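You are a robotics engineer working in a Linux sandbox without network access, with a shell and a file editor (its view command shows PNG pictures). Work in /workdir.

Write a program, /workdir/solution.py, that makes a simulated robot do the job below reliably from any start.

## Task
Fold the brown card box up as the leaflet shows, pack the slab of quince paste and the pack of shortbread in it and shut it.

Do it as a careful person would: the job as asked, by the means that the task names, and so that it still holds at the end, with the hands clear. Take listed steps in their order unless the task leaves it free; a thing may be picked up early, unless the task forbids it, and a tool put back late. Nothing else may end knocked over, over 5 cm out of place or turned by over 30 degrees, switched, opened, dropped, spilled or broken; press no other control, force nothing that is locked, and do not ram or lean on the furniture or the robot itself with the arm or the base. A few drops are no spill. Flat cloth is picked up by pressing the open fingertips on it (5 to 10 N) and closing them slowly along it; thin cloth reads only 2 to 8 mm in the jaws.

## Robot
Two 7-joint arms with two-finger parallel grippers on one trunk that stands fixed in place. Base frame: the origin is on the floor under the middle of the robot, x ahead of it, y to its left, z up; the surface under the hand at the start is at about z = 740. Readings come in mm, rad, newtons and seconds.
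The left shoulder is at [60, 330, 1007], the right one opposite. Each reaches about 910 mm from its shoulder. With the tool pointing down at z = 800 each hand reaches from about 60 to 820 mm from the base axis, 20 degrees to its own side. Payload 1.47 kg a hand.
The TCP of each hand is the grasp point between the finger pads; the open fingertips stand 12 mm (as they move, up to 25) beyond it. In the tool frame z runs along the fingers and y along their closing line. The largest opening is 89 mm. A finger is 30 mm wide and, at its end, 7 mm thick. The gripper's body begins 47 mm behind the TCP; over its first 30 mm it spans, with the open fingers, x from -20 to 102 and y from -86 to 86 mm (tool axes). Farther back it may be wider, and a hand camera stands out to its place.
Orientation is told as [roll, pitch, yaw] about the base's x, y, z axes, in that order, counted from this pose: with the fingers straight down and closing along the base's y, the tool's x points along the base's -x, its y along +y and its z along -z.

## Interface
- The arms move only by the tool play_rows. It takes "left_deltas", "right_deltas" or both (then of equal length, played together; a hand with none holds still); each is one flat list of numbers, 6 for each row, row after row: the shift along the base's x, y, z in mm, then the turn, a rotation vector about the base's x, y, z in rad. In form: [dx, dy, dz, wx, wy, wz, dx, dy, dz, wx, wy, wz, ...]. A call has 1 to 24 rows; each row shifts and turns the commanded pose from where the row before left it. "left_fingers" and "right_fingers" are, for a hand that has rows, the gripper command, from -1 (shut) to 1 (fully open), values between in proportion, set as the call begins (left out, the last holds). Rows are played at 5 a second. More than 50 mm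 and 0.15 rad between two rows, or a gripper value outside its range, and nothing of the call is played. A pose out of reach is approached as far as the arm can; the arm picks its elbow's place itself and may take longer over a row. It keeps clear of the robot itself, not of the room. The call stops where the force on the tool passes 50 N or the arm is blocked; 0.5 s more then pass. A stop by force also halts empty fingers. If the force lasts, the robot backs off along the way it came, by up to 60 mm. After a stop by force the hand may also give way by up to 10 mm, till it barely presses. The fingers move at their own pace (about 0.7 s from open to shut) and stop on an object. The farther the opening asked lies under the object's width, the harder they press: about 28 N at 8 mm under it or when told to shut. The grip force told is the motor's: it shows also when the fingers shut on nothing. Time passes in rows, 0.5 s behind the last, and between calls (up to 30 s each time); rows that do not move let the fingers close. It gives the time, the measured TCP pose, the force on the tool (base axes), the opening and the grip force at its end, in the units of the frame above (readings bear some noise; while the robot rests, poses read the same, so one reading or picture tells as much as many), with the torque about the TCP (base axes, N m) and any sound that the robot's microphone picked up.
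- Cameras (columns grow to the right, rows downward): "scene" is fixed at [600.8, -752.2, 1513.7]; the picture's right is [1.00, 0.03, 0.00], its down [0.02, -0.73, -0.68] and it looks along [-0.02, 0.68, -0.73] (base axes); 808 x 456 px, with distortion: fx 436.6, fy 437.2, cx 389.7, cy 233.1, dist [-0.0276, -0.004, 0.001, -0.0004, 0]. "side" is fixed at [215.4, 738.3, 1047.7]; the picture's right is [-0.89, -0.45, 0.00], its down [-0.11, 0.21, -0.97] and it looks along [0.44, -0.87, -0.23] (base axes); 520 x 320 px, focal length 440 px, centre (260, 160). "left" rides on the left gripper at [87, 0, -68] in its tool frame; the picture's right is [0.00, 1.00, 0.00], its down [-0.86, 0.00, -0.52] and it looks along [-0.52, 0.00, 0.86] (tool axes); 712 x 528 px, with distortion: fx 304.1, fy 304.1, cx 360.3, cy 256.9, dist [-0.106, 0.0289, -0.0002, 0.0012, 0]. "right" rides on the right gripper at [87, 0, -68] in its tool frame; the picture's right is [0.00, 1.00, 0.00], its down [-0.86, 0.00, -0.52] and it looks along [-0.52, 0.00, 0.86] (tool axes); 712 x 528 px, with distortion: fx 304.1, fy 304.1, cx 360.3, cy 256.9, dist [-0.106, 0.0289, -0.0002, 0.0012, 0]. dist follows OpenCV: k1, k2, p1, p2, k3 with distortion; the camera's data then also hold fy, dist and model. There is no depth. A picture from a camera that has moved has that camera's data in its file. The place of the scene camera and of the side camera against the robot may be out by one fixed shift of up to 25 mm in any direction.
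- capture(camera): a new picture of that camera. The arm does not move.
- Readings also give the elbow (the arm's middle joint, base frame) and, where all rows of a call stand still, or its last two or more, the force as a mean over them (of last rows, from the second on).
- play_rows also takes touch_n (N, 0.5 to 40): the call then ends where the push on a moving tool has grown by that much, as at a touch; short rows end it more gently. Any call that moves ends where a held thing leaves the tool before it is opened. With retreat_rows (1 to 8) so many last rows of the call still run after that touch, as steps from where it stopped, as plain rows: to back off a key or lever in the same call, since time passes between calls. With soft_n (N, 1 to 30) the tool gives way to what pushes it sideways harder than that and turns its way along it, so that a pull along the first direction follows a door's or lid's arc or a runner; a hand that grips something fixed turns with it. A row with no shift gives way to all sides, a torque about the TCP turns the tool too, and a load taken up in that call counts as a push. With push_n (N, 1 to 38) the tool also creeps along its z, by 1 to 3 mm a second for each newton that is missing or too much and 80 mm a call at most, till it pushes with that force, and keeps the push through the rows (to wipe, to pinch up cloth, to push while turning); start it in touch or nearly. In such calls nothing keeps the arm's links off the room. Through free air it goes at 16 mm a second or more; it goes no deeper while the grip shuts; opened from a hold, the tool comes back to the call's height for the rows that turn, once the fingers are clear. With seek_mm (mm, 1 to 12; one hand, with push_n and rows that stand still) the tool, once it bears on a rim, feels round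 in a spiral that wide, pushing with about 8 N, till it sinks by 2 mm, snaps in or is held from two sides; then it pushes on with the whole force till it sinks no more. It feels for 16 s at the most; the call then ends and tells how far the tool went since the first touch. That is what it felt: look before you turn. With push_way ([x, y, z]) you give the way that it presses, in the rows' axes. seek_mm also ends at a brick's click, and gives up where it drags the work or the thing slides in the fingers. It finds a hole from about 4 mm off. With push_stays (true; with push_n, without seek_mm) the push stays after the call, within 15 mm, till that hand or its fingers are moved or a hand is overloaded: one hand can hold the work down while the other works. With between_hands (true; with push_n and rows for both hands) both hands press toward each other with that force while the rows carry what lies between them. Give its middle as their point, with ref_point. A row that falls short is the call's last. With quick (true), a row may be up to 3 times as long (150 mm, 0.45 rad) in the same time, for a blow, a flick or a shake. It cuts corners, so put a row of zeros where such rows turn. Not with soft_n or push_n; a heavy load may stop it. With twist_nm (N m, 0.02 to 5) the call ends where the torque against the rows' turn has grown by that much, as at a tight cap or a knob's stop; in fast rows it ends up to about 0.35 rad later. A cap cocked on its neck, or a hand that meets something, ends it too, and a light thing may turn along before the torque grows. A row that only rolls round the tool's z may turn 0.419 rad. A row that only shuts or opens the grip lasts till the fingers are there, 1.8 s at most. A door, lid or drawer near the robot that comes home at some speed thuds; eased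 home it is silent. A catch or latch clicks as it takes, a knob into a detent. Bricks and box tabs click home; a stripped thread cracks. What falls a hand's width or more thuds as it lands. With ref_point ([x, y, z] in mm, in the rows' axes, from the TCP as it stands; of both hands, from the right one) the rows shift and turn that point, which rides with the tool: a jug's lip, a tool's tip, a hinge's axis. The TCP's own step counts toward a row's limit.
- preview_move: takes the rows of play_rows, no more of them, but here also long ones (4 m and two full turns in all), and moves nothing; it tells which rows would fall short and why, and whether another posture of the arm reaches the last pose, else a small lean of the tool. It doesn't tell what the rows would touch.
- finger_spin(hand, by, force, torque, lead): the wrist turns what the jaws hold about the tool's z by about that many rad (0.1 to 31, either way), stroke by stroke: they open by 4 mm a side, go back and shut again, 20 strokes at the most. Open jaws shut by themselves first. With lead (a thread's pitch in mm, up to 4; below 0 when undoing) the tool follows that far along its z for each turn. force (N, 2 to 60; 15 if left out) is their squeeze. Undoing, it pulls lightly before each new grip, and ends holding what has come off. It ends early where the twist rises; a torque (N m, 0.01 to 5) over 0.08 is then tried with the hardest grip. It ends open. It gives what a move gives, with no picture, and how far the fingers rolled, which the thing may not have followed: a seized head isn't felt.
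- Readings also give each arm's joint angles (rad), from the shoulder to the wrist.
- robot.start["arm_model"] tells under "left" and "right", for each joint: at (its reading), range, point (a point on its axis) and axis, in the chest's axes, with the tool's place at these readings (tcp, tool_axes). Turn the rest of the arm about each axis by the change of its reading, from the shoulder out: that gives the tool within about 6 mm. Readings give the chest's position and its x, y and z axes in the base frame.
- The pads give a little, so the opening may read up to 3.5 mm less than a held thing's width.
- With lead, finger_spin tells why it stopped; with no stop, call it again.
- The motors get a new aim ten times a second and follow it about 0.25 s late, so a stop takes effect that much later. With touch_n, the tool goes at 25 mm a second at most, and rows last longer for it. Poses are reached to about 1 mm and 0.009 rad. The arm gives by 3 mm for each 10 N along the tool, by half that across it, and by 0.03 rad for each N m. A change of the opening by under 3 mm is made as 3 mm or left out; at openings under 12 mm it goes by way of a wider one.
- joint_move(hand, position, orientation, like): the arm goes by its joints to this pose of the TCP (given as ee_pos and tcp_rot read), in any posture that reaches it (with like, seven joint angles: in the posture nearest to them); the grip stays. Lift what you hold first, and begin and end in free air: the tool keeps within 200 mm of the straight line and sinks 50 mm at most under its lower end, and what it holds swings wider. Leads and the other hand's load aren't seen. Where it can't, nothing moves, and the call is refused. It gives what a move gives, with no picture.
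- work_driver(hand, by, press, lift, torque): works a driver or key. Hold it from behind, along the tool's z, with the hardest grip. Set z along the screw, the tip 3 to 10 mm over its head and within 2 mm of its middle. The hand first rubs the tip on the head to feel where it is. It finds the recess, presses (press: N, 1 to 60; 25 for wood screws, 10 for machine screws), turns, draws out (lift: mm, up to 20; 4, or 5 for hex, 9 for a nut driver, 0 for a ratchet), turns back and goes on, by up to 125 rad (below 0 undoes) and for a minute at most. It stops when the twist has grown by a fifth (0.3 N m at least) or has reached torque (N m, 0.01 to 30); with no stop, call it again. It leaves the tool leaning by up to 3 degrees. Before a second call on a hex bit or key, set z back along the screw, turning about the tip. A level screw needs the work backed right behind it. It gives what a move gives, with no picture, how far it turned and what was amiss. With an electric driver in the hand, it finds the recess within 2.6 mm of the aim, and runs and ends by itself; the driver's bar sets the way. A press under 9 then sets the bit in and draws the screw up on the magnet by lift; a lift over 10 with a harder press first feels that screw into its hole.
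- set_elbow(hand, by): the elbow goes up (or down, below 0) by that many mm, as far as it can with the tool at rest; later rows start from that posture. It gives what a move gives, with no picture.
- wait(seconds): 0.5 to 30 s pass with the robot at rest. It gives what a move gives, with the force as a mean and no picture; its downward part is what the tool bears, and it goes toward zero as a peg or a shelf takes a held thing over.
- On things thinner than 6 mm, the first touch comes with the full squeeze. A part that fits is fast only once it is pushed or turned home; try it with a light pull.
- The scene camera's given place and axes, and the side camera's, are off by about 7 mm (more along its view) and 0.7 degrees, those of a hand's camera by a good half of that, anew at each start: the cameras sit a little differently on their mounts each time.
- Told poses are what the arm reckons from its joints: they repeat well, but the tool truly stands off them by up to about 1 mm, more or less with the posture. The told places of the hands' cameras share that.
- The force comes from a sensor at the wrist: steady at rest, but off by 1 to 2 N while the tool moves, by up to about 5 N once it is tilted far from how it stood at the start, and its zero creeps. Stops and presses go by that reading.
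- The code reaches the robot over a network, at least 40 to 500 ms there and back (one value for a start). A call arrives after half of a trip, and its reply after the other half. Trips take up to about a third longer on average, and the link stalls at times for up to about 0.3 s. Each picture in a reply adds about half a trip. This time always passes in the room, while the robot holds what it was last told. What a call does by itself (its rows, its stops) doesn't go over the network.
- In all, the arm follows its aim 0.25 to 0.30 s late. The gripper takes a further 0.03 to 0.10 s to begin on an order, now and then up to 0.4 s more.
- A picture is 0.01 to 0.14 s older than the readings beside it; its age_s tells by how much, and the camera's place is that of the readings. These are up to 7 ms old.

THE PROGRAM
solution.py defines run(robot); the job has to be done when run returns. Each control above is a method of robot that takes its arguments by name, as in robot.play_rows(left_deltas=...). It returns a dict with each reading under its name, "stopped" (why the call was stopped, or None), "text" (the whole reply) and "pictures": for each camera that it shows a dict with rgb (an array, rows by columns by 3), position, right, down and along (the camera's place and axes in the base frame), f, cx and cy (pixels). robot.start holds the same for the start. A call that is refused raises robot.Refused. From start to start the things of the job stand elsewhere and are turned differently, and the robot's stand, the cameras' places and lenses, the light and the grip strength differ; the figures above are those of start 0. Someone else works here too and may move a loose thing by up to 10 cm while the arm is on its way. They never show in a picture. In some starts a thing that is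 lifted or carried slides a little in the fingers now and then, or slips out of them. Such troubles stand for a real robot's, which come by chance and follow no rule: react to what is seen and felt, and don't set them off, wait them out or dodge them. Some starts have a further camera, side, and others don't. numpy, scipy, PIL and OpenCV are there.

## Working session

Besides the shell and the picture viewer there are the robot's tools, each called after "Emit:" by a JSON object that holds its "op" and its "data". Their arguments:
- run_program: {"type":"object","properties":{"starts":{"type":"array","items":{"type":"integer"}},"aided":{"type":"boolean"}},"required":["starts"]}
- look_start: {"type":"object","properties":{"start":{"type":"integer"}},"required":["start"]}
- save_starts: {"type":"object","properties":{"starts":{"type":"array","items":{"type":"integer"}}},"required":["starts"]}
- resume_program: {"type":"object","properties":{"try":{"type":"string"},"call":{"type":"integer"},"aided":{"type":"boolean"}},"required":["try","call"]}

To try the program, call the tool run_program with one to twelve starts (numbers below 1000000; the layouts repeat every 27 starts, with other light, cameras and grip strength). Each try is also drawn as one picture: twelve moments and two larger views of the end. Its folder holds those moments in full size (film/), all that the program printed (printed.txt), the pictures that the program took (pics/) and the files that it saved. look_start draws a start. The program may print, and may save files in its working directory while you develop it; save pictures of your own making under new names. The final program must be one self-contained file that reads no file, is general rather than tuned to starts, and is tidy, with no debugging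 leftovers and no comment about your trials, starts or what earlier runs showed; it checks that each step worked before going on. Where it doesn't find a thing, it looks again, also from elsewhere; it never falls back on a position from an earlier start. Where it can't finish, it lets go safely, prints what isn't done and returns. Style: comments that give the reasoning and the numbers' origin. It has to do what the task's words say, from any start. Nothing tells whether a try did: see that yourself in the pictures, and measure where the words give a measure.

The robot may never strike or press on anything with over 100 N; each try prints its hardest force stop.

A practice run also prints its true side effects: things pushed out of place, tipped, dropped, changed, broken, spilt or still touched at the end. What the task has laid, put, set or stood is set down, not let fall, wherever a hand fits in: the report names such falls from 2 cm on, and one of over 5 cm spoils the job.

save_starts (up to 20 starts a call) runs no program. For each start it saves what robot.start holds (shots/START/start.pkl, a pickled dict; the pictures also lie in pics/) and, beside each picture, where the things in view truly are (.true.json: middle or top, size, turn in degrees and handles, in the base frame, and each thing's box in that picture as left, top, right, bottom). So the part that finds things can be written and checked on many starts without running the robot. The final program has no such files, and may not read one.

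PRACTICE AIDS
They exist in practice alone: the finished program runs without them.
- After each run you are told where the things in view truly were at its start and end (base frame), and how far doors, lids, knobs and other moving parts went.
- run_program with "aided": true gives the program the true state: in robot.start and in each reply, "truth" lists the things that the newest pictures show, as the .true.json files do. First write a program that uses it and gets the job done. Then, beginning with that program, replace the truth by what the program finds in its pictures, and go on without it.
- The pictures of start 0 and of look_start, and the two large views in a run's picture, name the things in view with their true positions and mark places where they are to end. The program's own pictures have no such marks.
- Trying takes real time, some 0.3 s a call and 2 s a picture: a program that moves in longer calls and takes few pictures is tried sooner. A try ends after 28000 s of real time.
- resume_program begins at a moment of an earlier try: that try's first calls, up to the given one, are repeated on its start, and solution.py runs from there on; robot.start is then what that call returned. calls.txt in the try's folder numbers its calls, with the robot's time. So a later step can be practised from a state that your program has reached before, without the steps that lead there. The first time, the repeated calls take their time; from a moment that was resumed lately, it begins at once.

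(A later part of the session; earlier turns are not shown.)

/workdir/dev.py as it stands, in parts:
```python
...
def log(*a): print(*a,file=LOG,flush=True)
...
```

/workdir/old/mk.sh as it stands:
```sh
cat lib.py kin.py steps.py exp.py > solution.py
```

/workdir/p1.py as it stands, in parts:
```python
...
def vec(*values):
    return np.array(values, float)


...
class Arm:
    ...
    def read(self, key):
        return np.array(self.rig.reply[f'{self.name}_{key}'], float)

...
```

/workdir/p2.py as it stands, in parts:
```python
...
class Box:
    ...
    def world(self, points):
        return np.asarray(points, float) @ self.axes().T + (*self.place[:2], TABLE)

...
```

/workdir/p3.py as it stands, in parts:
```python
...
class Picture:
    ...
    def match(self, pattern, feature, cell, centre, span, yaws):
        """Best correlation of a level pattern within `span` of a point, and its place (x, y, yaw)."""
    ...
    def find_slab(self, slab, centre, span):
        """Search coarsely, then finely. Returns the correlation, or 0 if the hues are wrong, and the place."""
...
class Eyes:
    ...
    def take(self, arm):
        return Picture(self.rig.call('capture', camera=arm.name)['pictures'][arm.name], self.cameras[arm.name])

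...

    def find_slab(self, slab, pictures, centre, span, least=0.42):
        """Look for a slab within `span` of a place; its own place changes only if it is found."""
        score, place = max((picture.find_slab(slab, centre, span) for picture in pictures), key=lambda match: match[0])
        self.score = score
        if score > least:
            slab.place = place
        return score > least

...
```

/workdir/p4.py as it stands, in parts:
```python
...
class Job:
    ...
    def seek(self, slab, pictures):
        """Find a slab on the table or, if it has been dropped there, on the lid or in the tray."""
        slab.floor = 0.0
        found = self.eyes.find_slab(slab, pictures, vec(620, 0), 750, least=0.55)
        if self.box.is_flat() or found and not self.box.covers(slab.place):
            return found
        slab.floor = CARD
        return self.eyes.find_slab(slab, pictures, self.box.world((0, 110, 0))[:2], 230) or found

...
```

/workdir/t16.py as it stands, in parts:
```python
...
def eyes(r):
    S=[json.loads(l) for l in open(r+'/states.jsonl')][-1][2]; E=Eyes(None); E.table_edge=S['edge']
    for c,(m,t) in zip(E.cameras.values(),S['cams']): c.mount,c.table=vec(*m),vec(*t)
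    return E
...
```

```bash
cd /workdir; sed -n 351,700p p4.py
```

```text
        arm, width = self.front_arm, 30.0
        # Prised at the far edge, it is the wall top that gives. It keeps enough to let a finger under.
        self.prise(arm, self.lid_arm, Crease(self.box, (0, -146), (0, -1), 0), INNER_END - 146, 11, 58)
        self.scoop(arm, crease, INNER_END - HALF - 2, width)
        # The tip stays low till it is under the front wall itself: a push farther out would fold the wall top.
        arm.move(crease.pad(85, 7, 42, width), crease.pad(48, 7, 42, width), step=4)
        arm.move(*[crease.on_panel(angle, 49, np.clip(80 - angle, 0, 42), width) for angle in range(10, 96, 5)], step=7)
        self.rig.wait(3)

    def crease_wall_top(self, crease):
        """Crease the wall top by pulling the front wall out from under the fork that holds the inner wall.

        A crease softens once it gives, so of the two close ones only the first to give takes the
        fold. If that is the inner wall's, the wall cannot be rolled far enough for the tabs.
        """
        arm, width = self.front_arm, 16.0
        arm.move(crease.pad(8, 48, 0, 30), step=5)
        arm.move(crease.pad(8, 48, 0, width), crease.pad(8, 48, 0, width), step=3, width=width)
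        arm.move(*[crease.on_panel(a, 47, -25 * min(1, (85 - a) / 70), width, -1) for a in np.linspace(85, 1, 24)])
        self.rig.wait(10)
        arm.move(crease.pad(42, 35, 0, width, -1), step=5)
        arm.move(arm.aim, width=60)
        arm.move(crease.pad(40, 120, 0, width, -1), step=10)
        self.box.folds.update(front=35.0, top=44.0)
        return (self.check_fold(arm, 'top', np.arange(0, 90, 2.0)) or 0) > 15

    def tuck_inner_wall(self, crease, again):
        """The inner finger rolls the inner wall over and down; the jaws then shut on the double wall."""
        arm, width = self.front_arm, 42.0

        def behind(front, top, lean, gap=0.0):
            distance, height = WALL * polar(front) + 36 * polar(front + top) + (CARD / 2 + gap) * polar(front + top - 90)
            return crease.pad(distance, height + CARD / 2, lean, width, -1)

        if again:
            # Once rolled, the walls spring back to a hook; the outer finger stands that up.
            arm.move(crease.pad(52, 110, 30, 60), crease.pad(52, 38, 30, 60), step=12, width=60)
            arm.move(crease.pad(17, 45, 30, width), step=5, width=width)
        else:
            arm.move(shifted(behind(35, 45, 40, 25), 60 * UP), width=width)
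            arm.move(behind(35, 45, 40, 25), behind(35, 45, 40), step=10)
            arm.move(behind(60, 52, 40), behind(88, 60, 36), step=5)
            arm.move(behind(89, 75, 28), behind(90, 90, 20), step=3)
        arm.move(crease.pad(2, 44, 8, width), crease.pad(2, 36, 0, width), crease.pad(2, 6, 0, width), step=2, swing=2.3)
        # The tabs scrape over the base; the fingers rise as they shut, which lifts the inner wall a little.
        for width, height in ((30, 7), (22, 10), (16, 13), (10, 13), (0, 12)):
            arm.move(*[crease.pad(2, height, 0, max(width, 10))] * 4, width=width)
        # Pushed down as the grip eases, the pads slip and draw the inner wall's tabs into their slots.
        arm.move(shifted(arm.aim, -arm.compliance() @ ((30 - arm.force()[2]) * UP)), step=3)
        arm.move(*[arm.aim] * 4, width=30)
        arm.move(crease.pad(2, 100, 0, 10), step=10)
        self.box.folds.update(front=90.0, top=77.0, inner=102.0)
        self.box.folds.update({name: 89.0 for name in PANELS if name[0] == 'side' or name[::2] == ('ear', -1)})
        self.look(arm)

    def press_tabs_home(self):
        arm = self.front_arm
        arm.move(self.box.pose((0, -81, RIM + 12), 0), width=0)
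        arm.tare()
        arm.touch(self.box.pose((0, -81, RIM - 8), 0), 3.0)
        for force in (12, 20):
            if self.rig.heard.count('click') < 2:
                arm.load(force * UP, rows=8)
        arm.let_off(60 * UP)
        return self.rig.heard.count('click') >= 2

    def fold_front(self):
        self.hold(self.lid_arm, 25, 24, width=0, force=28)
        crease = Crease(self.box, (0, -HALF), (0, -1), 0)
        self.rig.heard = ''
        for _ in range(3):
            self.raise_front(crease)
            if self.crease_wall_top(crease):
                break
            self.box.folds.update(front=0.0, top=0.0)
        else:
            raise Failed('the front wall could not be raised')
        for attempt in range(3):
            self.tuck_inner_wall(crease, again=attempt > 0)
            if self.press_tabs_home():
                break
        else:
            raise Failed('the tabs of the inner wall did not click into their slots')
        self.park(self.front_arm, -90)
        self.lid_arm.let_off(110 * UP)

    def hold_front_wall(self):
        self.hold(self.front_arm, -HALF - CARD / 2, -30, force=20, level=RIM)

    def flap_crease(self):
        return Crease(self.box, (0, LID_END), (0, 1), 0)

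    def lift_lid(self, top, dwell, least):
        """Lift the lid by its flap to `top` degrees, till it stays at `least` or more by itself.

        Of the two creases in line, it is the back wall's that gives, for it has the longer lever.
        """
        arm, crease, width = self.lid_arm, self.flap_crease(), 36.0

        def at(angle, back=0.0):
            # The hand lags the flap a little, which keeps the wrist within reach.
            slope = 0.75 * angle + max(self.box.folds['flap'], 33)
            v, z = (HALF, CARD / 2) + (WALL + LID - 0.5) * polar(angle) + (18 + back) * polar(slope)
            return self.box.pose((-30, v, z), 0, (0, 90 - slope))

        for _ in range(3):
            stands = self.box.folds['back']
            if stands + self.box.folds['flap'] < 45:
                # The table leaves no room to pinch a flap that lies so flat: scoop its edge up first.
                arm.travel(crease.pad(FLAP + 10, 70, 35, width), 130, width=width)
                self.look(arm)
                self.scoop(arm, crease, FLAP - 1, width)
                arm.move(crease.pad(23, 48, 42, width), at(21), step=4)
                stands = 21
            else:
                arm.travel(at(stands, 80), 130, width=width)
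                self.look(arm)
                arm.move(at(stands), step=12)
            arm.move(at(stands), width=0)
            arm.move(*[at(a) for a in np.linspace(stands, top, 25)[1:]])
            self.rig.wait(dwell)
            arm.move(*[at(a) for a in np.linspace(top, 25, 11)[1:]])
            arm.move(at(25), width=40)
            arm.move(at(25, 80))
            if (self.check_fold(arm, 'back', np.arange(-2, 50, 1.0)) or 0) >= least:
                return
        raise Failed('the back wall would not stay raised')

    def raise_back_wall(self):
        """Stand the back wall up with the lid in line above it. The flap, bent up a little, is the handle."""
        self.park(self.lid_arm)
        self.hold(self.front_arm, 165, -25)
        self.prise(self.lid_arm, self.front_arm, self.flap_crease(), FLAP, 17, 45)
        self.front_arm.let_off(120 * UP)
        self.box.folds['flap'] = 21.0
        self.hold_front_wall()
        self.lift_lid(98, dwell=1.0, least=10)
        self.park(self.lid_arm, 90)
        self.front_arm.let_off(90 * UP)

    def fold_wings_and_flap(self):
        """The table backs the lid meanwhile: one finger of the holding hand is on it, one in the tray.

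        The wings must stand square by themselves to pass inside the side walls. The flap is left
        springy, for only its push on the inner wall keeps the lid down.
        """
        arm, holder = self.lid_arm, self.front_arm
        self.hold(holder, 115, 0, width=OPEN)
        self.box.folds['back'] = 0.0
        for su in (1, -1):
            crease = Crease(self.box, (su * LID_HALF, 255), (su, 0), 90)
            self.fold_up(arm, holder, ('wing', su), crease, WING, 34, 17, over=155, least=86)
        arm.travel(self.flap_crease().pad(FLAP + 10, 90, 12, 35), 110, width=35)
        self.fold_up(arm, holder, 'flap', self.flap_crease(), FLAP, 37, 17, over=108, least=54)
        self.park(arm)
        holder.let_off(130 * UP)
        self.box.folds.update(back=1.0, lid=2.0)    # held flat so long, they hardly spring up again
        self.park(holder)

    # --- packing --------------------------------------------------------------------------------

    def approach(self, arm, slab, pose_at, heights):
        """Come down over a slab in stages and look at each; False if it is no longer there."""
        for height in heights:
            arm.move(pose_at(height), step=20)
            before = slab.place.copy()
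            seen = self.eyes.find_slab(slab, [self.eyes.take(arm)], before[:2], 120)
            if not seen or np.linalg.norm((slab.place - before)[:2]) > 20:
                arm.move(shifted(arm.aim, 80 * UP))
                return False
        arm.tare()
        return True

    def grasp(self, arm, slab):
        """Take a slab across its width; False if it was not where it had been seen, or a finger met something."""
        def at(height):
            return hand_pose(slab.point(height), spin + wrapped(slab.place[2] - spin, 180), width=SLAB[1])

        spin = wrapped(slab.place[2], 180)
        near_box = self.box.covers(slab.place, margin=110)
        width = SLAB[1] + (12 if near_box else 26)
        arm.travel(at(110), 190, width=width)
        if not self.approach(arm, slab, at, (90, 62 if near_box else 32)):
            return False
        if not arm.touch(at(4), 3.0, step=4):
            arm.move(at(4), width=SLAB[1] - 9)
            if abs(arm.read('width') - SLAB[1]) < 5:
                return True
        arm.move(arm.aim, width=width)
        arm.move(shifted(arm.aim, 100 * UP))
        return False

    def carry_in(self, arm, slab, v_down, v_end):
        """Carry a slab into the tray and set it down; False if it slipped out on the way."""
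        def at(v, height):
            return self.box.pose((0, v, CARD + 4 + height), 0, width=SLAB[1]) - askew

        def lost(*poses, **options):
            return arm.attempt(*poses, carrying=True, **options) in ('slip', 'blocked') or arm.read('width') < SLAB[1] - 5

        askew = np.zeros(6)
        lifted = np.r_[arm.aim[:2], at(v_down, 70)[2], arm.aim[3:]]      # no higher than it takes to clear the walls
        if lost(shifted(arm.aim, 12 * UP), step=4) or lost(lifted, at(v_down, 70), step=20):
            return False
        # The slab may have slid along between the fingers.
        picture = self.eyes.take(arm)
        self.eyes.fit(self.box, [picture], 0.3)
        slab.floor = CARD + 70
        if self.eyes.find_slab(slab, [picture], arm.aim[:2], 50) and abs(slab.place[0] - arm.aim[0]) > 5:
            askew[0] = slab.place[0] - arm.aim[0]
        arm.tare()
        if lost(at(v_down, 70)) or lost(at(v_down, 4), step=5, touch_n=4.0):
            return False
        arm.attempt(shifted(arm.aim, (v_end - v_down) * self.box.axes()[:, 1]), step=4, carrying=True)
        arm.touch(at(v_end, -4), step=1.5)
        arm.move(arm.aim, width=SLAB[1] + 7)
        arm.move(shifted(arm.aim, 100 * UP), step=20)
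        return True

    def lies_in_tray(self, arm, slab, v):
        """Look whether a slab lies flat and square in its half of the tray."""
        slab.floor = CARD
        if not self.eyes.find_slab(slab, [self.eyes.take(arm)], self.box.world((0, v, 0))[:2], 40, least=0.55):
            return False
        off = self.box.local(slab.place) - (0, v)
        return abs(off[0]) < 12 and abs(off[1]) < 15 and abs(wrapped(slab.place[2] - self.box.place[2], 180)) < 8

    def roomier_place(self, slab, v_tray):
        """Where to slide a slab that the fingers find no room beside: away from the box's walls."""
        u, v = self.box.local(slab.place)
        if self.box.covers(slab.place):
            return self.box.world((0, v_tray if v < HALF else HALF + WALL + LID / 2, 0))[:2]
        target = slab.place[:2] + 50 * self.box.axes()[:2, :2] @ unit(vec(u, v - np.clip(v, 0, LID_END - HALF)))
        return np.maximum(target, (self.eyes.table_edge + 75, -np.inf))

    def pack(self, slab, v_down, v_end):
        """Lower a slab into the tray at `v_down`, where the hand's links clear the walls; leave it at `v_end`."""
        hemmed_in = False
        for _ in range(9):
            arm, before, missed = self.nearer_arm(slab), slab.place[:2].copy(), False
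            if np.linalg.norm(before - arm.shoulder) > 700:
                self.slide_slab(arm, slab, arm.shoulder + 660 * unit(before - arm.shoulder))
            elif hemmed_in:
                self.slide_slab(arm, slab, self.roomier_place(slab, v_down + 6))
            elif not self.grasp(arm, slab):
                missed = True
            elif self.carry_in(arm, slab, v_down, v_end) and self.lies_in_tray(arm, slab, v_end):
                self.packed.append(slab)
                self.park(arm)
                return
            self.survey()
            hemmed_in = missed and np.linalg.norm(slab.place[:2] - before) < 15
        raise Failed(f'the {slab.name} is not packed')

    # --- shutting -------------------------------------------------------------------------------

    def on_lid(self, gape, along, off=CARD / 2):
        """(v, z) of a place on the lid when it is `gape` degrees from shut and the back wall stands."""
        return (HALF, WALL + CARD / 2) + along * polar(180 - gape) + off * polar(90 - gape)

    def pusher(self, point, lean=30.0, width=OPEN):
        """The lid hand, with the back of its leading fingertip at (v, z)."""
        return self.box.pose((0, *point), 0, (0, lean), width, (0, -width / 2 - FINGER_THICK))

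    def closing(self, gape):
        """The lid hand on the lid. Low down it turns with the lid, its rear finger behind the back wall."""
        lean = min(30, gape + 8)
        low = ((OPEN + FINGER_THICK) * polar(lean)[0] - 3) / polar(min(gape, 22))[0]
        return self.pusher(self.on_lid(gape, np.interp(gape, (45, 80), (low, 131))), lean)

    def swing_lid_over(self):
        def behind_lid(angle, radius, width):
            return self.pusher((HALF, CARD / 2) + radius * polar(angle) + CARD / 2 * polar(angle - 90), width=width)

        arm = self.lid_arm
        self.hold_front_wall()
        self.lift_lid(75, DWELL, least=5)       # from 5 degrees on, the shut fingers get under its end
        arm.travel(self.pusher((345, 100), width=0), 170, width=0)
        arm.move(self.pusher((325, 10), width=0), step=15)
        arm.move(*[behind_lid(*at, 0) for at in ((2.7, 210), (15, 203), (30, 195), (50, 183))], step=7)
        arm.move(*[behind_lid(63, 190, OPEN)] * 3, width=OPEN)
        arm.move(behind_lid(75, 188, OPEN), behind_lid(90, 186, OPEN), step=11)
        arm.move(*[self.closing(gape) for gape in np.arange(85, 32, -2.5)])
        self.front_arm.let_off(self.box.axes() @ (0, -45, 80))

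    def tuck_flap(self):
        """The front hand guides the flap in behind the front wall while the lid hand lowers the lid."""
        arm, other = self.lid_arm, self.front_arm

        def guide(point):
            return self.box.pose((0, *point), -90, (0, -30), 40, (0, FINGER_WIDE / 2))

        def on_flap(fold):
            return guide(self.on_lid(22, LID, 0) + 32 * polar(158 + fold) + CARD / 2 * polar(68 + fold))

        arm.move(*[self.closing(gape) for gape in range(32, 21, -2)])
        other.move(on_flap(30), step=10)
        other.move(*[on_flap(fold) for fold in np.linspace(30, 105, 16)])
        gapes = np.linspace(21, 12, 10)
        self.rig.play({arm: [self.closing(gape) for gape in gapes],
                       other: [guide((-70.5, np.interp(gape, (17, 22), (71, 85)))) for gape in gapes]})
        other.move(guide((-85, 75)), guide((-130, 130)), step=6)
        arm.attempt(*[self.closing(gape) for gape in range(11, -2, -1)], touch_n=20.0)
        self.rig.wait(5)
        arm.move(shifted(arm.aim, self.box.axes() @ (0, 6, 12)), step=2)
        arm.move(shifted(arm.aim, self.box.axes() @ (0, 40, 120)))
        self.box.folds.update(back=88.0, lid=93.0, flap=87.0)
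        self.look(arm)
        return (self.check_fold(arm, 'lid', np.arange(45, 97, 1.0)) or 0) > 82

    def shut_lid(self):
        self.swing_lid_over()
        for _ in range(3):
            if self.tuck_flap():
                for arm in self.arms:
                    self.park(arm)
                return
            self.lid_arm.move(self.lid_arm.raised(200), *[self.closing(gape) for gape in np.arange(70, 32, -2.5)])
        raise Failed('the lid does not stay shut')

    def steps(self):
        """The leaflet's steps in their order, with the goods packed before the last."""
        return [('find the things', self.find_all), ('slide the blank into reach', self.get_ready),
                ('fold the sides up', self.fold_sides), ('fold the ears in', self.fold_ears),
                ('roll the front wall over', self.fold_front), ('raise the back wall', self.raise_back_wall),
                ('fold the wings and the flap', self.fold_wings_and_flap),
                ('pack the quince paste', lambda: self.pack(self.goods[0], -18, -19)),
                ('pack the shortbread', lambda: self.pack(self.goods[1], 48, 38)), ('shut the lid', self.shut_lid)]


def run(robot):
    job = Job(robot)
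    steps = job.steps()
    for number, (_, step) in enumerate(steps):
        try:
            step()
        except (Failed, robot.Refused) as trouble:
            print(f'Stopped, for {trouble}. Not done:', '; '.join(what for what, _ in steps[number:]))
            break
    else:
        print('The box is folded, packed and shut.')
        return
    for arm in sorted(job.arms, key=lambda arm: arm.press):     # the holding hand goes last
        try:
            arm.let_go()
        except (Failed, robot.Refused) as trouble:
            print(f'The {arm.name} hand is not clear: {trouble}')
```

```bash
cd /workdir; cat dev.py; cat exp.py; cat drop.txt; cat w.sh l.sh mk.sh res.py rx.py
```

```text
# ---- development only
import json,sys,traceback
JL=[]; JF=open('joints.jsonl','w'); LOG=open('log.txt','w'); META=open('meta.jsonl','w')
def log(*a): print(*a,file=LOG,flush=True)
I=lambda a,d=0:' '.join(f'{x:.{d}f}' for x in a)
def tname(name,m):
    if isinstance(name,str): return {'base':'','front':'front wall','top':'wall top','inner':'inner wall','back':'back wall','lid':'lid','flap':'lid flap'}[name]
    if name[0]=='tab': return 'none'
    lr='right' if name[1]*m>0 else 'left'
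    return lr+{'side':' side','wing':' lid wing','ear':(' back ear' if name[-1]>0 else ' front ear')}[name[0]]
def short(n): return n[:2].upper() if isinstance(n,str) else n[0][0].upper()+'nf'[n[1]>0]+('FB'[n[2]>0] if len(n)>2 else '')
class Truth:
    def __init__(s): s.T={}; s.fresh=set(); s.box=Box(); s.first=True
    def note(s,r):
        t=r.get('truth')
        if not t: return
        t={x['name'].replace('brown card box','').strip():x for x in (t['things'] if isinstance(t,dict) else t)}
        s.T.update(t); s.fresh=set(t)
        if '' not in t: return
        c=vec(*t['']['centre'][:2])
        if s.first:
            k=[k for k in('back wall','lid','front wall','left back ear','right back ear') if k in t]
            if not k: return
            s.box.mirror=float(np.sign((t[k[0]]['pivot'][1]-c[1])*(-1 if k[0]=='front wall' else 1))); s.first=False
        m=s.box.mirror
        for n in PANELS:
            if n!='base' and tname(n,m) in t: s.box.folds[n]=t[tname(n,m)]['now']
        b0=Box(); b0.folds=s.box.folds; fr=b0.frames(); P=[0j]; Q=[complex(*c)]
        for n,(par,at,out,ol) in PANELS.items():
            if n!='base' and tname(n,m) in t and (par=='base' or abs(s.box.folds['back'])<1 and abs(s.box.folds['lid'])<1 and n in('lid','flap')):
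                p=fr[par][0]@at+fr[par][1]; P.append(complex(p[0],m*p[1])); Q.append(complex(*t[tname(n,m)]['pivot'][:2]))
        P,Q=np.array(P),np.array(Q); y0=wrapped(t['']['yaw'],90) if abs(wrapped(t['']['yaw'],90))<35 or len(P)<2 else None
        z=((Q-Q.mean())*np.conj(P-P.mean())).sum()
        if y0 is not None: z+=1e4*np.exp(1j*np.radians(y0))
        o=Q.mean()-P.mean()*z/abs(z); s.box.place=vec(o.real,o.imag,np.degrees(np.angle(z)))
    def line(s):
        return f"| {I(s.box.place)} t{s.T['']['tilt']} "+' '.join(f"{short(n)}{'=' if tname(n,s.box.mirror) in s.fresh else '?'}{a:.0f}" for n,a in s.box.folds.items() if abs(a)>2.4) if '' in s.T else ''
TR=Truth()
def caller():
    f=sys._getframe(1); who=[]
    while f and len(who)<2:
        if isinstance(f.f_locals.get('self'),Job) and f.f_code.co_name[0]!='<': who.append(f.f_code.co_name)
        f=f.f_back
    return '/'.join(who)
class DevRig(Rig):
    n=0; job=None; prev=''
    def call(s,control,**a):
        r=super().call(control,**a); s.n+=1; TR.note(r)
        if control=='capture':
            print(json.dumps(dict(n=s.n,cam=a['camera'],tag=caller(),place=TR.box.place.tolist(),mirror=TR.box.mirror,folds=list(TR.box.folds.values()),T={k:v for k,v in TR.T.items() if k in TR.fresh and 'moves' not in v},
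                est=s.job.box.place.tolist(),estfolds=list(s.job.box.folds.values()),arms={x.name:[x.pose().tolist(),float(x.read('width'))] for x in(s.left,s.right)})),file=META,flush=True)
            return r
        f=sys._getframe(1); who=[]
        while f and len(who)<1:
            if isinstance(f.f_locals.get('self'),Job): who.append(f'{f.f_code.co_name}:{f.f_lineno}')
            f=f.f_back
        b=s.job.box; B=b.axes(); out=[]
        for x in(s.left,s.right):
            F=x.force()@B; h='H' if x is s.job.lid_arm else 'F' if x is s.job.front_arm else x.name[0]
            if x.name+'_deltas' in a or a.get('hand')==x.name: out.append(f"{h}({I((x.pose()[:3]-b.world((0,0,0)))@B)}) f({I(F)}) w{x.read('width'):.0f}"+(f" J[{I(x.read('joint angles'),1)}]" if JOINTS or 'reach' in r['text'] or abs(x.read('joint angles')[[0,2,4,6]]).max()>2.85 else ''))
            elif np.linalg.norm(F)>1.5: out.append(f"{h}f({I(F)})")
        extra=[l[:130] for l in r['text'].split('\n') if not re.match(r'(time|chest|truth|stop|(left|right)(_| joints allow))',l)]
        JL.append([BASE+s.n,*who,s.left.read('joint angles').tolist(),s.right.read('joint angles').tolist(),s.left.aim.round().tolist(),s.right.aim.round().tolist()]); print(json.dumps(JL[-1]),file=JF,flush=True)
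        st=r['stopped']; t=TR.line(); t,s.prev=('' if t==s.prev else t),t
        log(BASE+s.n,*who,*out,*extra,'' if not st else 'TOUCH' if 'as was asked' in st else 'LEFT' if 'held thing left' in st else 'STOP '+st[:60],t)
        return r
    tag=''
Rig=DevRig
def errs(job):
    b=job.box
    if '' not in TR.fresh or TR.first: return I(b.place,1)
    return 'err '+I(b.place-TR.box.place,1)
class DevEyes(Eyes):
    counts=score=0
    def fit(s,box,pictures,share,*a,**k):
        p=box.place.copy(); ok=super().fit(box,pictures,share,*a,**k); t=TR.line(); t,s.rig.prev=('' if t==s.rig.prev else t),t
        log('   fit',ok,I(s.counts),'moved',I(box.place-p,1),errs(s.rig.job),*([I(c.mount,1) for c in s.cameras.values()] if len(pictures)>5 else []),t); return ok
    def find_slab(s,slab,*a,**k):
        ok=super().find_slab(slab,*a,**k); t=TR.T.get(slab.name)
        log('   slab',slab.name[:4],ok,f'{s.score:.2f}',I(slab.place) if slab.place is not None else '',*(['true',I(t['centre']),t['yaw'],'tilt',t['tilt']] if t else [])); return ok
    def measure_fold(s,box,name,*a):
        r=super().measure_fold(box,name,*a)
        if PEEK: s.rig.call('capture',camera='scene')
        log('   fold',short(name),r and round(r,1),f'{s.score:.2f}',*([TR.line()] if PEEK else [])); return r
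    def map_table(s,P):
        f=s.table_edge is None; super().map_table(P)
        if f: log('   edge',s.table_edge)
Eyes=DevEyes
def state(j):
    return dict(place=j.box.place.tolist(),mirror=j.box.mirror,folds=[float(x) for x in j.box.folds.values()],edge=j.eyes.table_edge and float(j.eyes.table_edge),cams=[[c.mount.tolist(),c.table.tolist()] for c in j.eyes.cameras.values()],
        goods=[[None if g.place is None else g.place.tolist(),g.floor,g in j.packed] for g in j.goods],arms=[[a.aim.tolist(),a.zero.tolist(),a.press] for a in j.arms],heard=j.rig.heard)
def restore(j,S):
    j.box.place=vec(*S['place']); j.box.mirror=S['mirror']; j.box.folds=dict(zip(PANELS,S['folds'])); j.eyes.table_edge=S['edge']; j.rig.heard=S['heard']
    for c,(m,t) in zip(j.eyes.cameras.values(),S['cams']): c.mount,c.table=vec(*m),vec(*t)
    for g,(p,f,k) in zip(j.goods,S['goods']):
        g.place,g.floor=vec(*p),f
        if k: j.packed.append(g)
    for a,(p,z,f) in zip(j.arms,S['arms']): a.aim,a.zero,a.press=vec(*p),vec(*z),f
    j.front_arm,j.lid_arm=j.arms[::-1] if j.box.mirror>0 else j.arms; j.eyes.bare=MAP_X>S['edge']
STATES=open('states.jsonl','w')
def traced(name):
    f=getattr(Job,name)
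    def g(s,*a,**k):
        log('==',name,BASE+s.rig.n,f"{s.rig.reply['time']:.0f}s"); print(json.dumps([BASE+s.rig.n,name,state(s)]),file=STATES,flush=True); return f(s,*a,**k)
    g.__name__=name; setattr(Job,name,g)
for n in 'get_ready calibrate fold_sides fold_ears fold_front crease_wall_top tuck_inner_wall press_tabs_home fold_wings_and_flap raise_back_wall lift_lid pack carry_in shut_lid tuck_flap'.split(): traced(n)
BASE=0; STATE=None; JOINTS=False; PEEK=False
ARM_MODEL={'left': {'at': [0.0127, 0.2234, 0.3046, 1.746, -0.0714, 1.1839, -2.8042], 'point': [[60.0, 330.0, 0.0], [60.0, 330.0, 0.0], [124.9, 329.2, 285.7], [173.5, 312.8, 274.6], [502.2, 203.4, 216.7], [502.2, 203.4, 216.7], [573.8, 178.3, 119.6]], 'axis': [[0.0, 0.0, -1.0], [0.0127, 0.9999, 0.0], [-0.2215, 0.0028, -0.9751], [0.3046, 0.9502, -0.0665], [-0.8736, 0.3064, 0.3781], [0.3309, 0.9437, -0.0004], [0.001, 0.0001, 1.0]], 'tcp': [573.6, 178.3, -30.2]}, 'right': {'at': [-1.121, 0.5714, 1.5563, 1.7996, -0.584, 1.3706, -2.5779], 'point': [[60.0, -330.0, 0.0], [60.0, -330.0, 0.0], [128.9, -472.7, 246.5], [176.4, -450.4, 246.0], [494.0, -300.6, 241.4], [494.0, -300.6, 241.4], [558.3, -260.0, 144.4]], 'axis': [[0.0, 0.0, 1.0], [0.9006, 0.4347, 0.0], [0.2351, -0.487, 0.8412], [-0.3525, 0.7638, 0.5407], [0.8288, 0.5231, -0.1985], [-0.5337, 0.8457, 0.0003], [0.0001, 0.0005, -1.0]], 'tcp': [558.3, -259.9, -5.3]}}
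EXP=None
def run(robot):
    global BASE
    resumed=robot.start['time']>1
    if resumed:
        robot.start.setdefault('arm_model',ARM_MODEL); TR.first=False; TR.box.mirror=STATE['mirror']
    else: BASE=0
    TR.note(robot.start); job=Job(robot); job.rig.job=job
    if resumed: restore(job,STATE)
    try:
        for step in (EXP(job) if resumed else [x[1] for x in job.steps()]): step()
        log('DONE',TR.line(),[(TR.T[g.name]['centre'],TR.T[g.name]['yaw']) for g in job.goods if g.name in TR.T])
    except Exception as e:
        log('FAILED',traceback.format_exc()[-500:] if not isinstance(e,Failed) else e); print('FAILED',e)
        for arm in sorted(job.arms,key=lambda arm:arm.press): arm.let_go()

BASE=313; STATE={'place': [512.3829910837397, -128.20733496851517, -3.9860066437548807], 'mirror': 1.0, 'folds': [0.0, 90.47956772066694, 77.06804987802923, 101.98388108000695, 2.108877483391879, 1.9839261888683888, 63.1213768115942, 88.552995574518, 92.47062211966549, 0.0, 89.0, 89.62041523030445, 92.33561100067644, 90.25648921964725, 0.0, 88.97109611306612, 88.04647309646784], 'edge': 410.0, 'cams': [[[-2.409457294212338, 2.891074972821778, -7.564484861440855, -0.3027913062801335, -0.03735367562931201, -0.15617365206517206], [0.07349156588315964, -0.2827451825141907, 5.173943042755127]], [[-5.450274755496488, 4.324020066710451, -5.499899458822413, -0.035483551412989096, -0.1214659023898439, 0.037822710339581386], [0.05461287684738636, -0.29624341428279877, 5.154737710952759]]], 'goods': [[[512.0598112412865, -147.23113152794713, 176.0], 3.0, True], [[623.7160422651837, 327.3582217292607, 85.0], 0.0, False]], 'arms': [[[519.8467372511622, 322.0534912597505, 939.0000999998666, -3.87265918514953, 0.12206939130599122, 0.10659032319103305], [1.0, -0.7, 1.1], 0.0], [[470.2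, -435.9, 939.8, -3.8727737767849573, -0.0, -0.0], [0.4, -0.2, 0.1], 0.0]], 'heard': 'click, click'}
def EXP(s):
    F,H=s.front_arm,s.lid_arm
    DROPS=[(10,235,10),(0,160,5),(0,48,0),(0,290,10),(0,95,0)]
    real=Job.carry_in
    def carry(j,arm,slab,vd,ve):
        if not DROPS: return real(j,arm,slab,vd,ve)
        u,v,sp=DROPS.pop(0); p=j.box.pose((u,v,CARD+74),sp,width=SLAB[1]); log('>> DROP at',u,v,sp)
        arm.move(np.r_[arm.aim[:2],p[2],arm.aim[3:]],p,step=20); arm.move(arm.aim,width=70); return False
    Job.carry_in=carry
    for it in range(2):
        try: s.pack(s.goods[1],48,38); break
        except Failed as e:
            log('pack failed',e)
            if 'nowhere' in str(e): break
    return []
DROPS=%s
real=Job.carry_in
def carry(j,arm,slab,vd,ve):
    if not DROPS: return real(j,arm,slab,vd,ve)
    u,v,sp=DROPS.pop(0); p=j.box.pose((u,v,CARD+74),sp,width=SLAB[1]); log('>> DROP at',u,v,sp)
    arm.move(np.r_[arm.aim[:2],p[2],arm.aim[3:]],p,step=20); arm.move(arm.aim,width=70); return False
Job.carry_in=carry
for it in range(2):
    try: s.pack(s.goods[%d],%s); break
    except Failed as e:
        log('pack failed',e)
        if 'nowhere' in str(e): break
# one-line digests: only what is unusual
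for r in "$@"; do python3 - $r <<'P'
import sys,re,numpy as np
L=open(sys.argv[1]+'/log.txt').read().split('\n'); out=[]; E=[]
for l in L:
    m=re.search(r'fit (True|False) (\d+) (\d+).*err (\S+) (\S+) (\S+)',l)
    if m:
        E.append([float(x) for x in m.groups()[3:]])
        if m[1]=='False': out.append(f'nofit{m[2]}/{m[3]}')
    if l.startswith('   fold'): out.append(':'.join(l.split()[1:]))
    if l.startswith('   edge'): out.append(l.strip())
    if 'slab' in l[:8] and 'False' in l: out.append(l.strip()[:60])
    if 'STOP' in l or 'FAILED' in l: out.append('**'+l.split('|')[0][:170]+'**')
    if l.startswith('==') and re.search('carry|tuck|calib',l): out.append(l[3:8]+l.split()[2])
    if 'heard' in l: out.append(l.split()[0]+':'+re.search(r'heard: ([^|]*)',l)[1].strip()[:40])
    if 'reach' in l: out.append('OOR'+l.split()[0])
    if l.startswith('DONE'): out.append('DONE')
print(sys.argv[1][5:],'maxerr',abs(np.array(E or [[0]])).max(0),' '.join(out))
P
done
tail -n ${1:-60} ${2:-$(ls -d runs/* | tail -1)}/log.txt | cut -c1-230 | sed 's/S[nf].\(8[0-9]\|90\) \?//g; s/E[nf][FB].\(8[0-9]\|9[012]\) \?//g; s/FR.\(89\|90\) TO.8[01] IN.9[89] \?/T /; s/-0\([ )]\)/0\1/g; s/ t0 / /'
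cat p1.py p2.py p3.py p4.py dev.py exp.py > solution.py; python3 -m py_compile solution.py
import sys,json
# res.py rundir call 'steps expr'
S=[json.loads(l) for l in open(sys.argv[1]+'/states.jsonl')]; S=[s for s in S if s[0]==int(sys.argv[2])][-1]
open('exp.py','w').write(f"\nBASE={S[0]}; STATE={S[2]!r}\ndef EXP(s): return {sys.argv[3]}\n")
import sys,json
# rx.py rundir statecall call  < body : resume at any call, with the job's state from an earlier traced call
S=[json.loads(l) for l in open(sys.argv[1]+'/states.jsonl')]; S=[s for s in S if s[0]==int(sys.argv[2])][-1]
body=''.join('    '+l for l in sys.stdin)
open('exp.py','w').write(f"\nBASE={sys.argv[3]}; STATE={S[2]!r}\ndef EXP(s):\n    F,H=s.front_arm,s.lid_arm\n"+("" if sys.argv[2]==sys.argv[3] else "    for a in s.arms: a.aim=a.pose(); a.reckon_aim()\n")+body+"    return []\n")
```

```bash
cd /workdir; python3 - <<'P'
import re
s=open('p3.py').read()
s=s.replace("""    def find_slab(self, slab, pictures, centre, span, least=0.42):
        \"\"\"Look for a slab within `span` of a place; its own place changes only if it is found.\"\"\"
""","""    def find_slab(self, slab, pictures, centre, span, least=0.53):
        \"\"\"Look for a slab within `span` of a place; its own place changes only if it is found.

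        A slab in free view correlates by 0.65 or more, anything else by under 0.5.
        \"\"\"
""")
open('p3.py','w').write(s)
s=open('p4.py').read()
s=s.replace("found = self.eyes.find_slab(slab, pictures, vec(620, 0), 750, least=0.55)","found = self.eyes.find_slab(slab, pictures, vec(620, 0), 750)")
s=s.replace("self.box.world((0, v, 0))[:2], 40, least=0.55):","self.box.world((0, v, 0))[:2], 40):")
s=s.replace("        # The slab may have slid along between the fingers.\n","        # The slab may have slid along between the fingers, which now hide part of it.\n")
s=s.replace("if self.eyes.find_slab(slab, [picture], arm.aim[:2], 50) and abs","if self.eyes.find_slab(slab, [picture], arm.aim[:2], 50, least=0.42) and abs")
open('p4.py','w').write(s)
P
: > exp.py; sh mk.sh; grep -h "   slab" runs/05[5-9]*/log.txt runs/06[0-3]*/log.txt | awk '{print $3, $4}' | sort | uniq -c | sort -k2,2 -k3,3n | awk '{printf "%s:%s:%s ", $2,$3,$1}'
```

```text
False:0.35:1 False:0.42:6 False:0.44:1 False:0.54:1 True:0.42:1 True:0.43:1 True:0.44:1 True:0.45:1 True:0.47:1 True:0.48:1 True:0.50:1 True:0.51:2 True:0.52:2 True:0.53:2 True:0.54:2 True:0.55:3 True:0.56:1 True:0.57:2 True:0.59:2 True:0.60:3 True:0.61:2 True:0.62:1 True:0.63:3 True:0.64:1 True:0.65:6 True:0.66:6 True:0.67:7 True:0.68:2 True:0.69:8 True:0.70:3 True:0.71:2 True:0.72:6 True:0.73:5 True:0.74:13 True:0.75:14 True:0.76:21 True:0.77:7 True:0.78:14 True:0.79:6 True:0.80:7 True:0.81:8 True:0.82:6 True:0.83:6 True:0.84:4 True:0.85:8 True:0.86:11 True:0.87:11 True:0.88:14 True:0.89:16 True:0.90:10 True:0.91:5 True:0.92:7 True:0.93:1 
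```

```bash
cd /workdir; python3 - <<'P'
import glob,re
for f in sorted(glob.glob('runs/05[5-9]*/log.txt')+glob.glob('runs/06*/log.txt')):
    L=open(f).read().split('\n'); last=''
    for l in L:
        if re.match(r'\d+ ',l): last=l.split()[1]
        if l.startswith('   slab'):
            p=l.split()
            if float(p[3])<0.66: print(f[5:16],last,l[8:90])
P
```

```text
055_start33 approach:1182 slab True 0.63 714 -430 172 true 714 -430 748 172.0 tilt 0
055_start33 approach:1182 pack True 0.54 647 300 156 true 647 301 748 156.0 tilt 0
055_start33 carry_in:1218 pack True 0.52 569 -69 -1 true 568 -68 821 180.0 tilt 0
055_start35 approach:1182 pack True 0.65 621 403 103 true 622 402 748 103.0 tilt 0
055_start35 approach:1182 pack True 0.53 608 452 102 true 610 452 748 103.0 tilt 0
055_start35 carry_in:1218 pack True 0.51 570 -59 -1 true 567 -58 821 179.0 tilt 0
055_start39 approach:1182 pack True 0.61 591 477 128 true 592 476 748 -51.0 tilt 0
055_start39 carry_in:1218 pack True 0.52 565 -69 -0 true 563 -68 820 0.0 tilt 0
055_start45 approach:1182 pack True 0.65 564 231 66 true 567 227 748 66.0 tilt 0
055_start45 carry_in:1218 pack True 0.43 509 66 0 true 512 67 823 1.0 tilt 1
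057_start35 carry_in:1265 pack True 0.51 567 -64 -2 true 567 -63 822 178.0 tilt 1
059_start54 approach:1231 pack True 0.59 656 321 12 true 656 320 748 -168.0 tilt 0
059_start54 approach:1231 pack True 0.55 694 362 13 true 694 363 748 -168.0 tilt 0
059_start54 carry_in:1266 pack True 0.55 564 -65 -1 true 564 -66 822 178.0 tilt 0
059_start55 approach:1231 pack True 0.65 546 410 104 true 545 409 748 -76.0 tilt 0
059_start55 approach:1231 pack True 0.60 547 409 104 true 545 409 748 -76.0 tilt 0
059_start57 carry_in:1266 pack True 0.48 569 -63 -4 true 568 -62 821 -4.0 tilt 0
059_start69 approach:1231 pack True 0.60 652 402 130 true 652 403 748 131.0 tilt 0
062_start59 approach:1229 pack True 0.50 627 379 168 true 627 379 748 -13.0 tilt 0
062_start59 carry_in:1264 pack True 0.54 525 -77 -1 true 523 -77 821 -1.0 tilt 0
062_start63 approach:1229 pack True 0.64 706 265 76 true 706 264 748 -105.0 tilt 0
062_start63 approach:1229 pack True 0.65 660 191 63 true 660 191 748 -117.0 tilt 0
062_start63 carry_in:1264 pack True 0.55 458 -81 2 true 458 -81 822 -179.0 tilt 0
062_start70 approach:1229 pack True 0.59 610 276 84 true 608 281 748 -95.0 tilt 0
062_start70 approach:1229 pack True 0.57 609 277 84 true 608 281 748 -95.0 tilt 0
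062_start70 approach:1229 pack True 0.65 621 332 85 true 621 332 748 -95.0 tilt 0
062_start70 carry_in:1264 pack True 0.47 515 -82 -4 true 516 -81 822 176.0 tilt 0
062_start96 carry_in:1264 pack True 0.53 564 64 2 true 563 63 821 -179.0 tilt 0
063_start70 survey:778 pack True 0.61 538 105 10 true 541 105 751 -170.0 tilt 0
063_start70 survey:778 pack True 0.63 520 36 2 true 523 34 751 -178.0 tilt 0
063_start70 survey:778 pack True 0.56 514 -77 -2 true 516 -78 751 178.0 tilt 0
063_start70 approach:1247 pack True 0.65 514 -80 -2 true 516 -78 751 178.0 tilt 0
063_start70 survey:778 pack True 0.57 514 -77 -2 true 516 -78 751 178.0 tilt 0
063_start70 survey:778 pack False 0.54 513 -72 -2 true 514 -72 751 174.0 tilt 0
063_start70 survey:778 pack True 0.60 542 129 173 true 545 131 751 173.0 tilt 0
063_start70 approach:1247 pack True 0.44 438 256 90 true 545 131 751 173.0 tilt 0
063_start70 survey:778 pack True 0.63 543 130 173 true 545 131 751 173.0 tilt 0
063_start70 approach:1247 pack True 0.45 437 263 90 true 545 131 751 173.0 tilt 0
063_start70 survey:778 pack True 0.62 542 130 173 true 545 131 751 173.0 tilt 0
063_start70 survey:778 pack False 0.44 544 130 173 true 518 -22 769 175.0 tilt 90
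063_start70 survey:778 pack True 0.42 503 92 86 true 518 -22 769 175.0 tilt 90
063_start70 approach:1247 pack False 0.35 503 92 86 true 518 -22 769 175.0 tilt 90
063_start70 survey:778 pack False 0.42 503 92 86 true 518 -22 769 175.0 tilt 90
063_start70 survey:778 pack False 0.42 503 92 86 true 518 -22 769 175.0 tilt 90
063_start70 survey:778 pack False 0.42 503 92 86 true 518 -22 769 175.0 tilt 90
063_start70 survey:778 pack False 0.42 503 92 86 true 518 -22 769 175.0 tilt 90
063_start70 survey:778 pack False 0.42 503 92 86 true 518 -22 769 175.0 tilt 90
063_start70 survey:778 pack False 0.42 503 92 86 true 518 -22 769 175.0 tilt 90
```

```bash
cd /workdir; python3 - <<'P'
s=open('p3.py').read()
s=s.replace("span, least=0.53):","span, least=0.55):")
s=s.replace("""        A slab in free view correlates by 0.65 or more, anything else by under 0.5.
""","""        A slab in free view correlates by over 0.65; less is asked where walls or fingers hide part of it.
""")
open('p3.py','w').write(s)
s=open('p4.py').read()
s=s.replace("self.box.world((0, 110, 0))[:2], 230) or found","self.box.world((0, 110, 0))[:2], 230, least=0.5) or found")
s=s.replace("seen = self.eyes.find_slab(slab, [self.eyes.take(arm)], before[:2], 120)","seen = self.eyes.find_slab(slab, [self.eyes.take(arm)], before[:2], 120, least=0.42)")
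s=s.replace("        # The slab may have slid along between the fingers, which now hide part of it.\n","        # The slab may have slid along between the fingers.\n")
open('p4.py','w').write(s)
P
grep -n "find_slab" p4.py; sh mk.sh
```

```text
60:        found = self.eyes.find_slab(slab, pictures, vec(620, 0), 750)
64:        return self.eyes.find_slab(slab, pictures, self.box.world((0, 110, 0))[:2], 230, least=0.5) or found
517:            seen = self.eyes.find_slab(slab, [self.eyes.take(arm)], before[:2], 120, least=0.42)
559:        if self.eyes.find_slab(slab, [picture], arm.aim[:2], 50, least=0.42) and abs(slab.place[0] - arm.aim[0]) > 5:
573:        if not self.eyes.find_slab(slab, [self.eyes.take(arm)], self.box.world((0, v, 0))[:2], 40):
```

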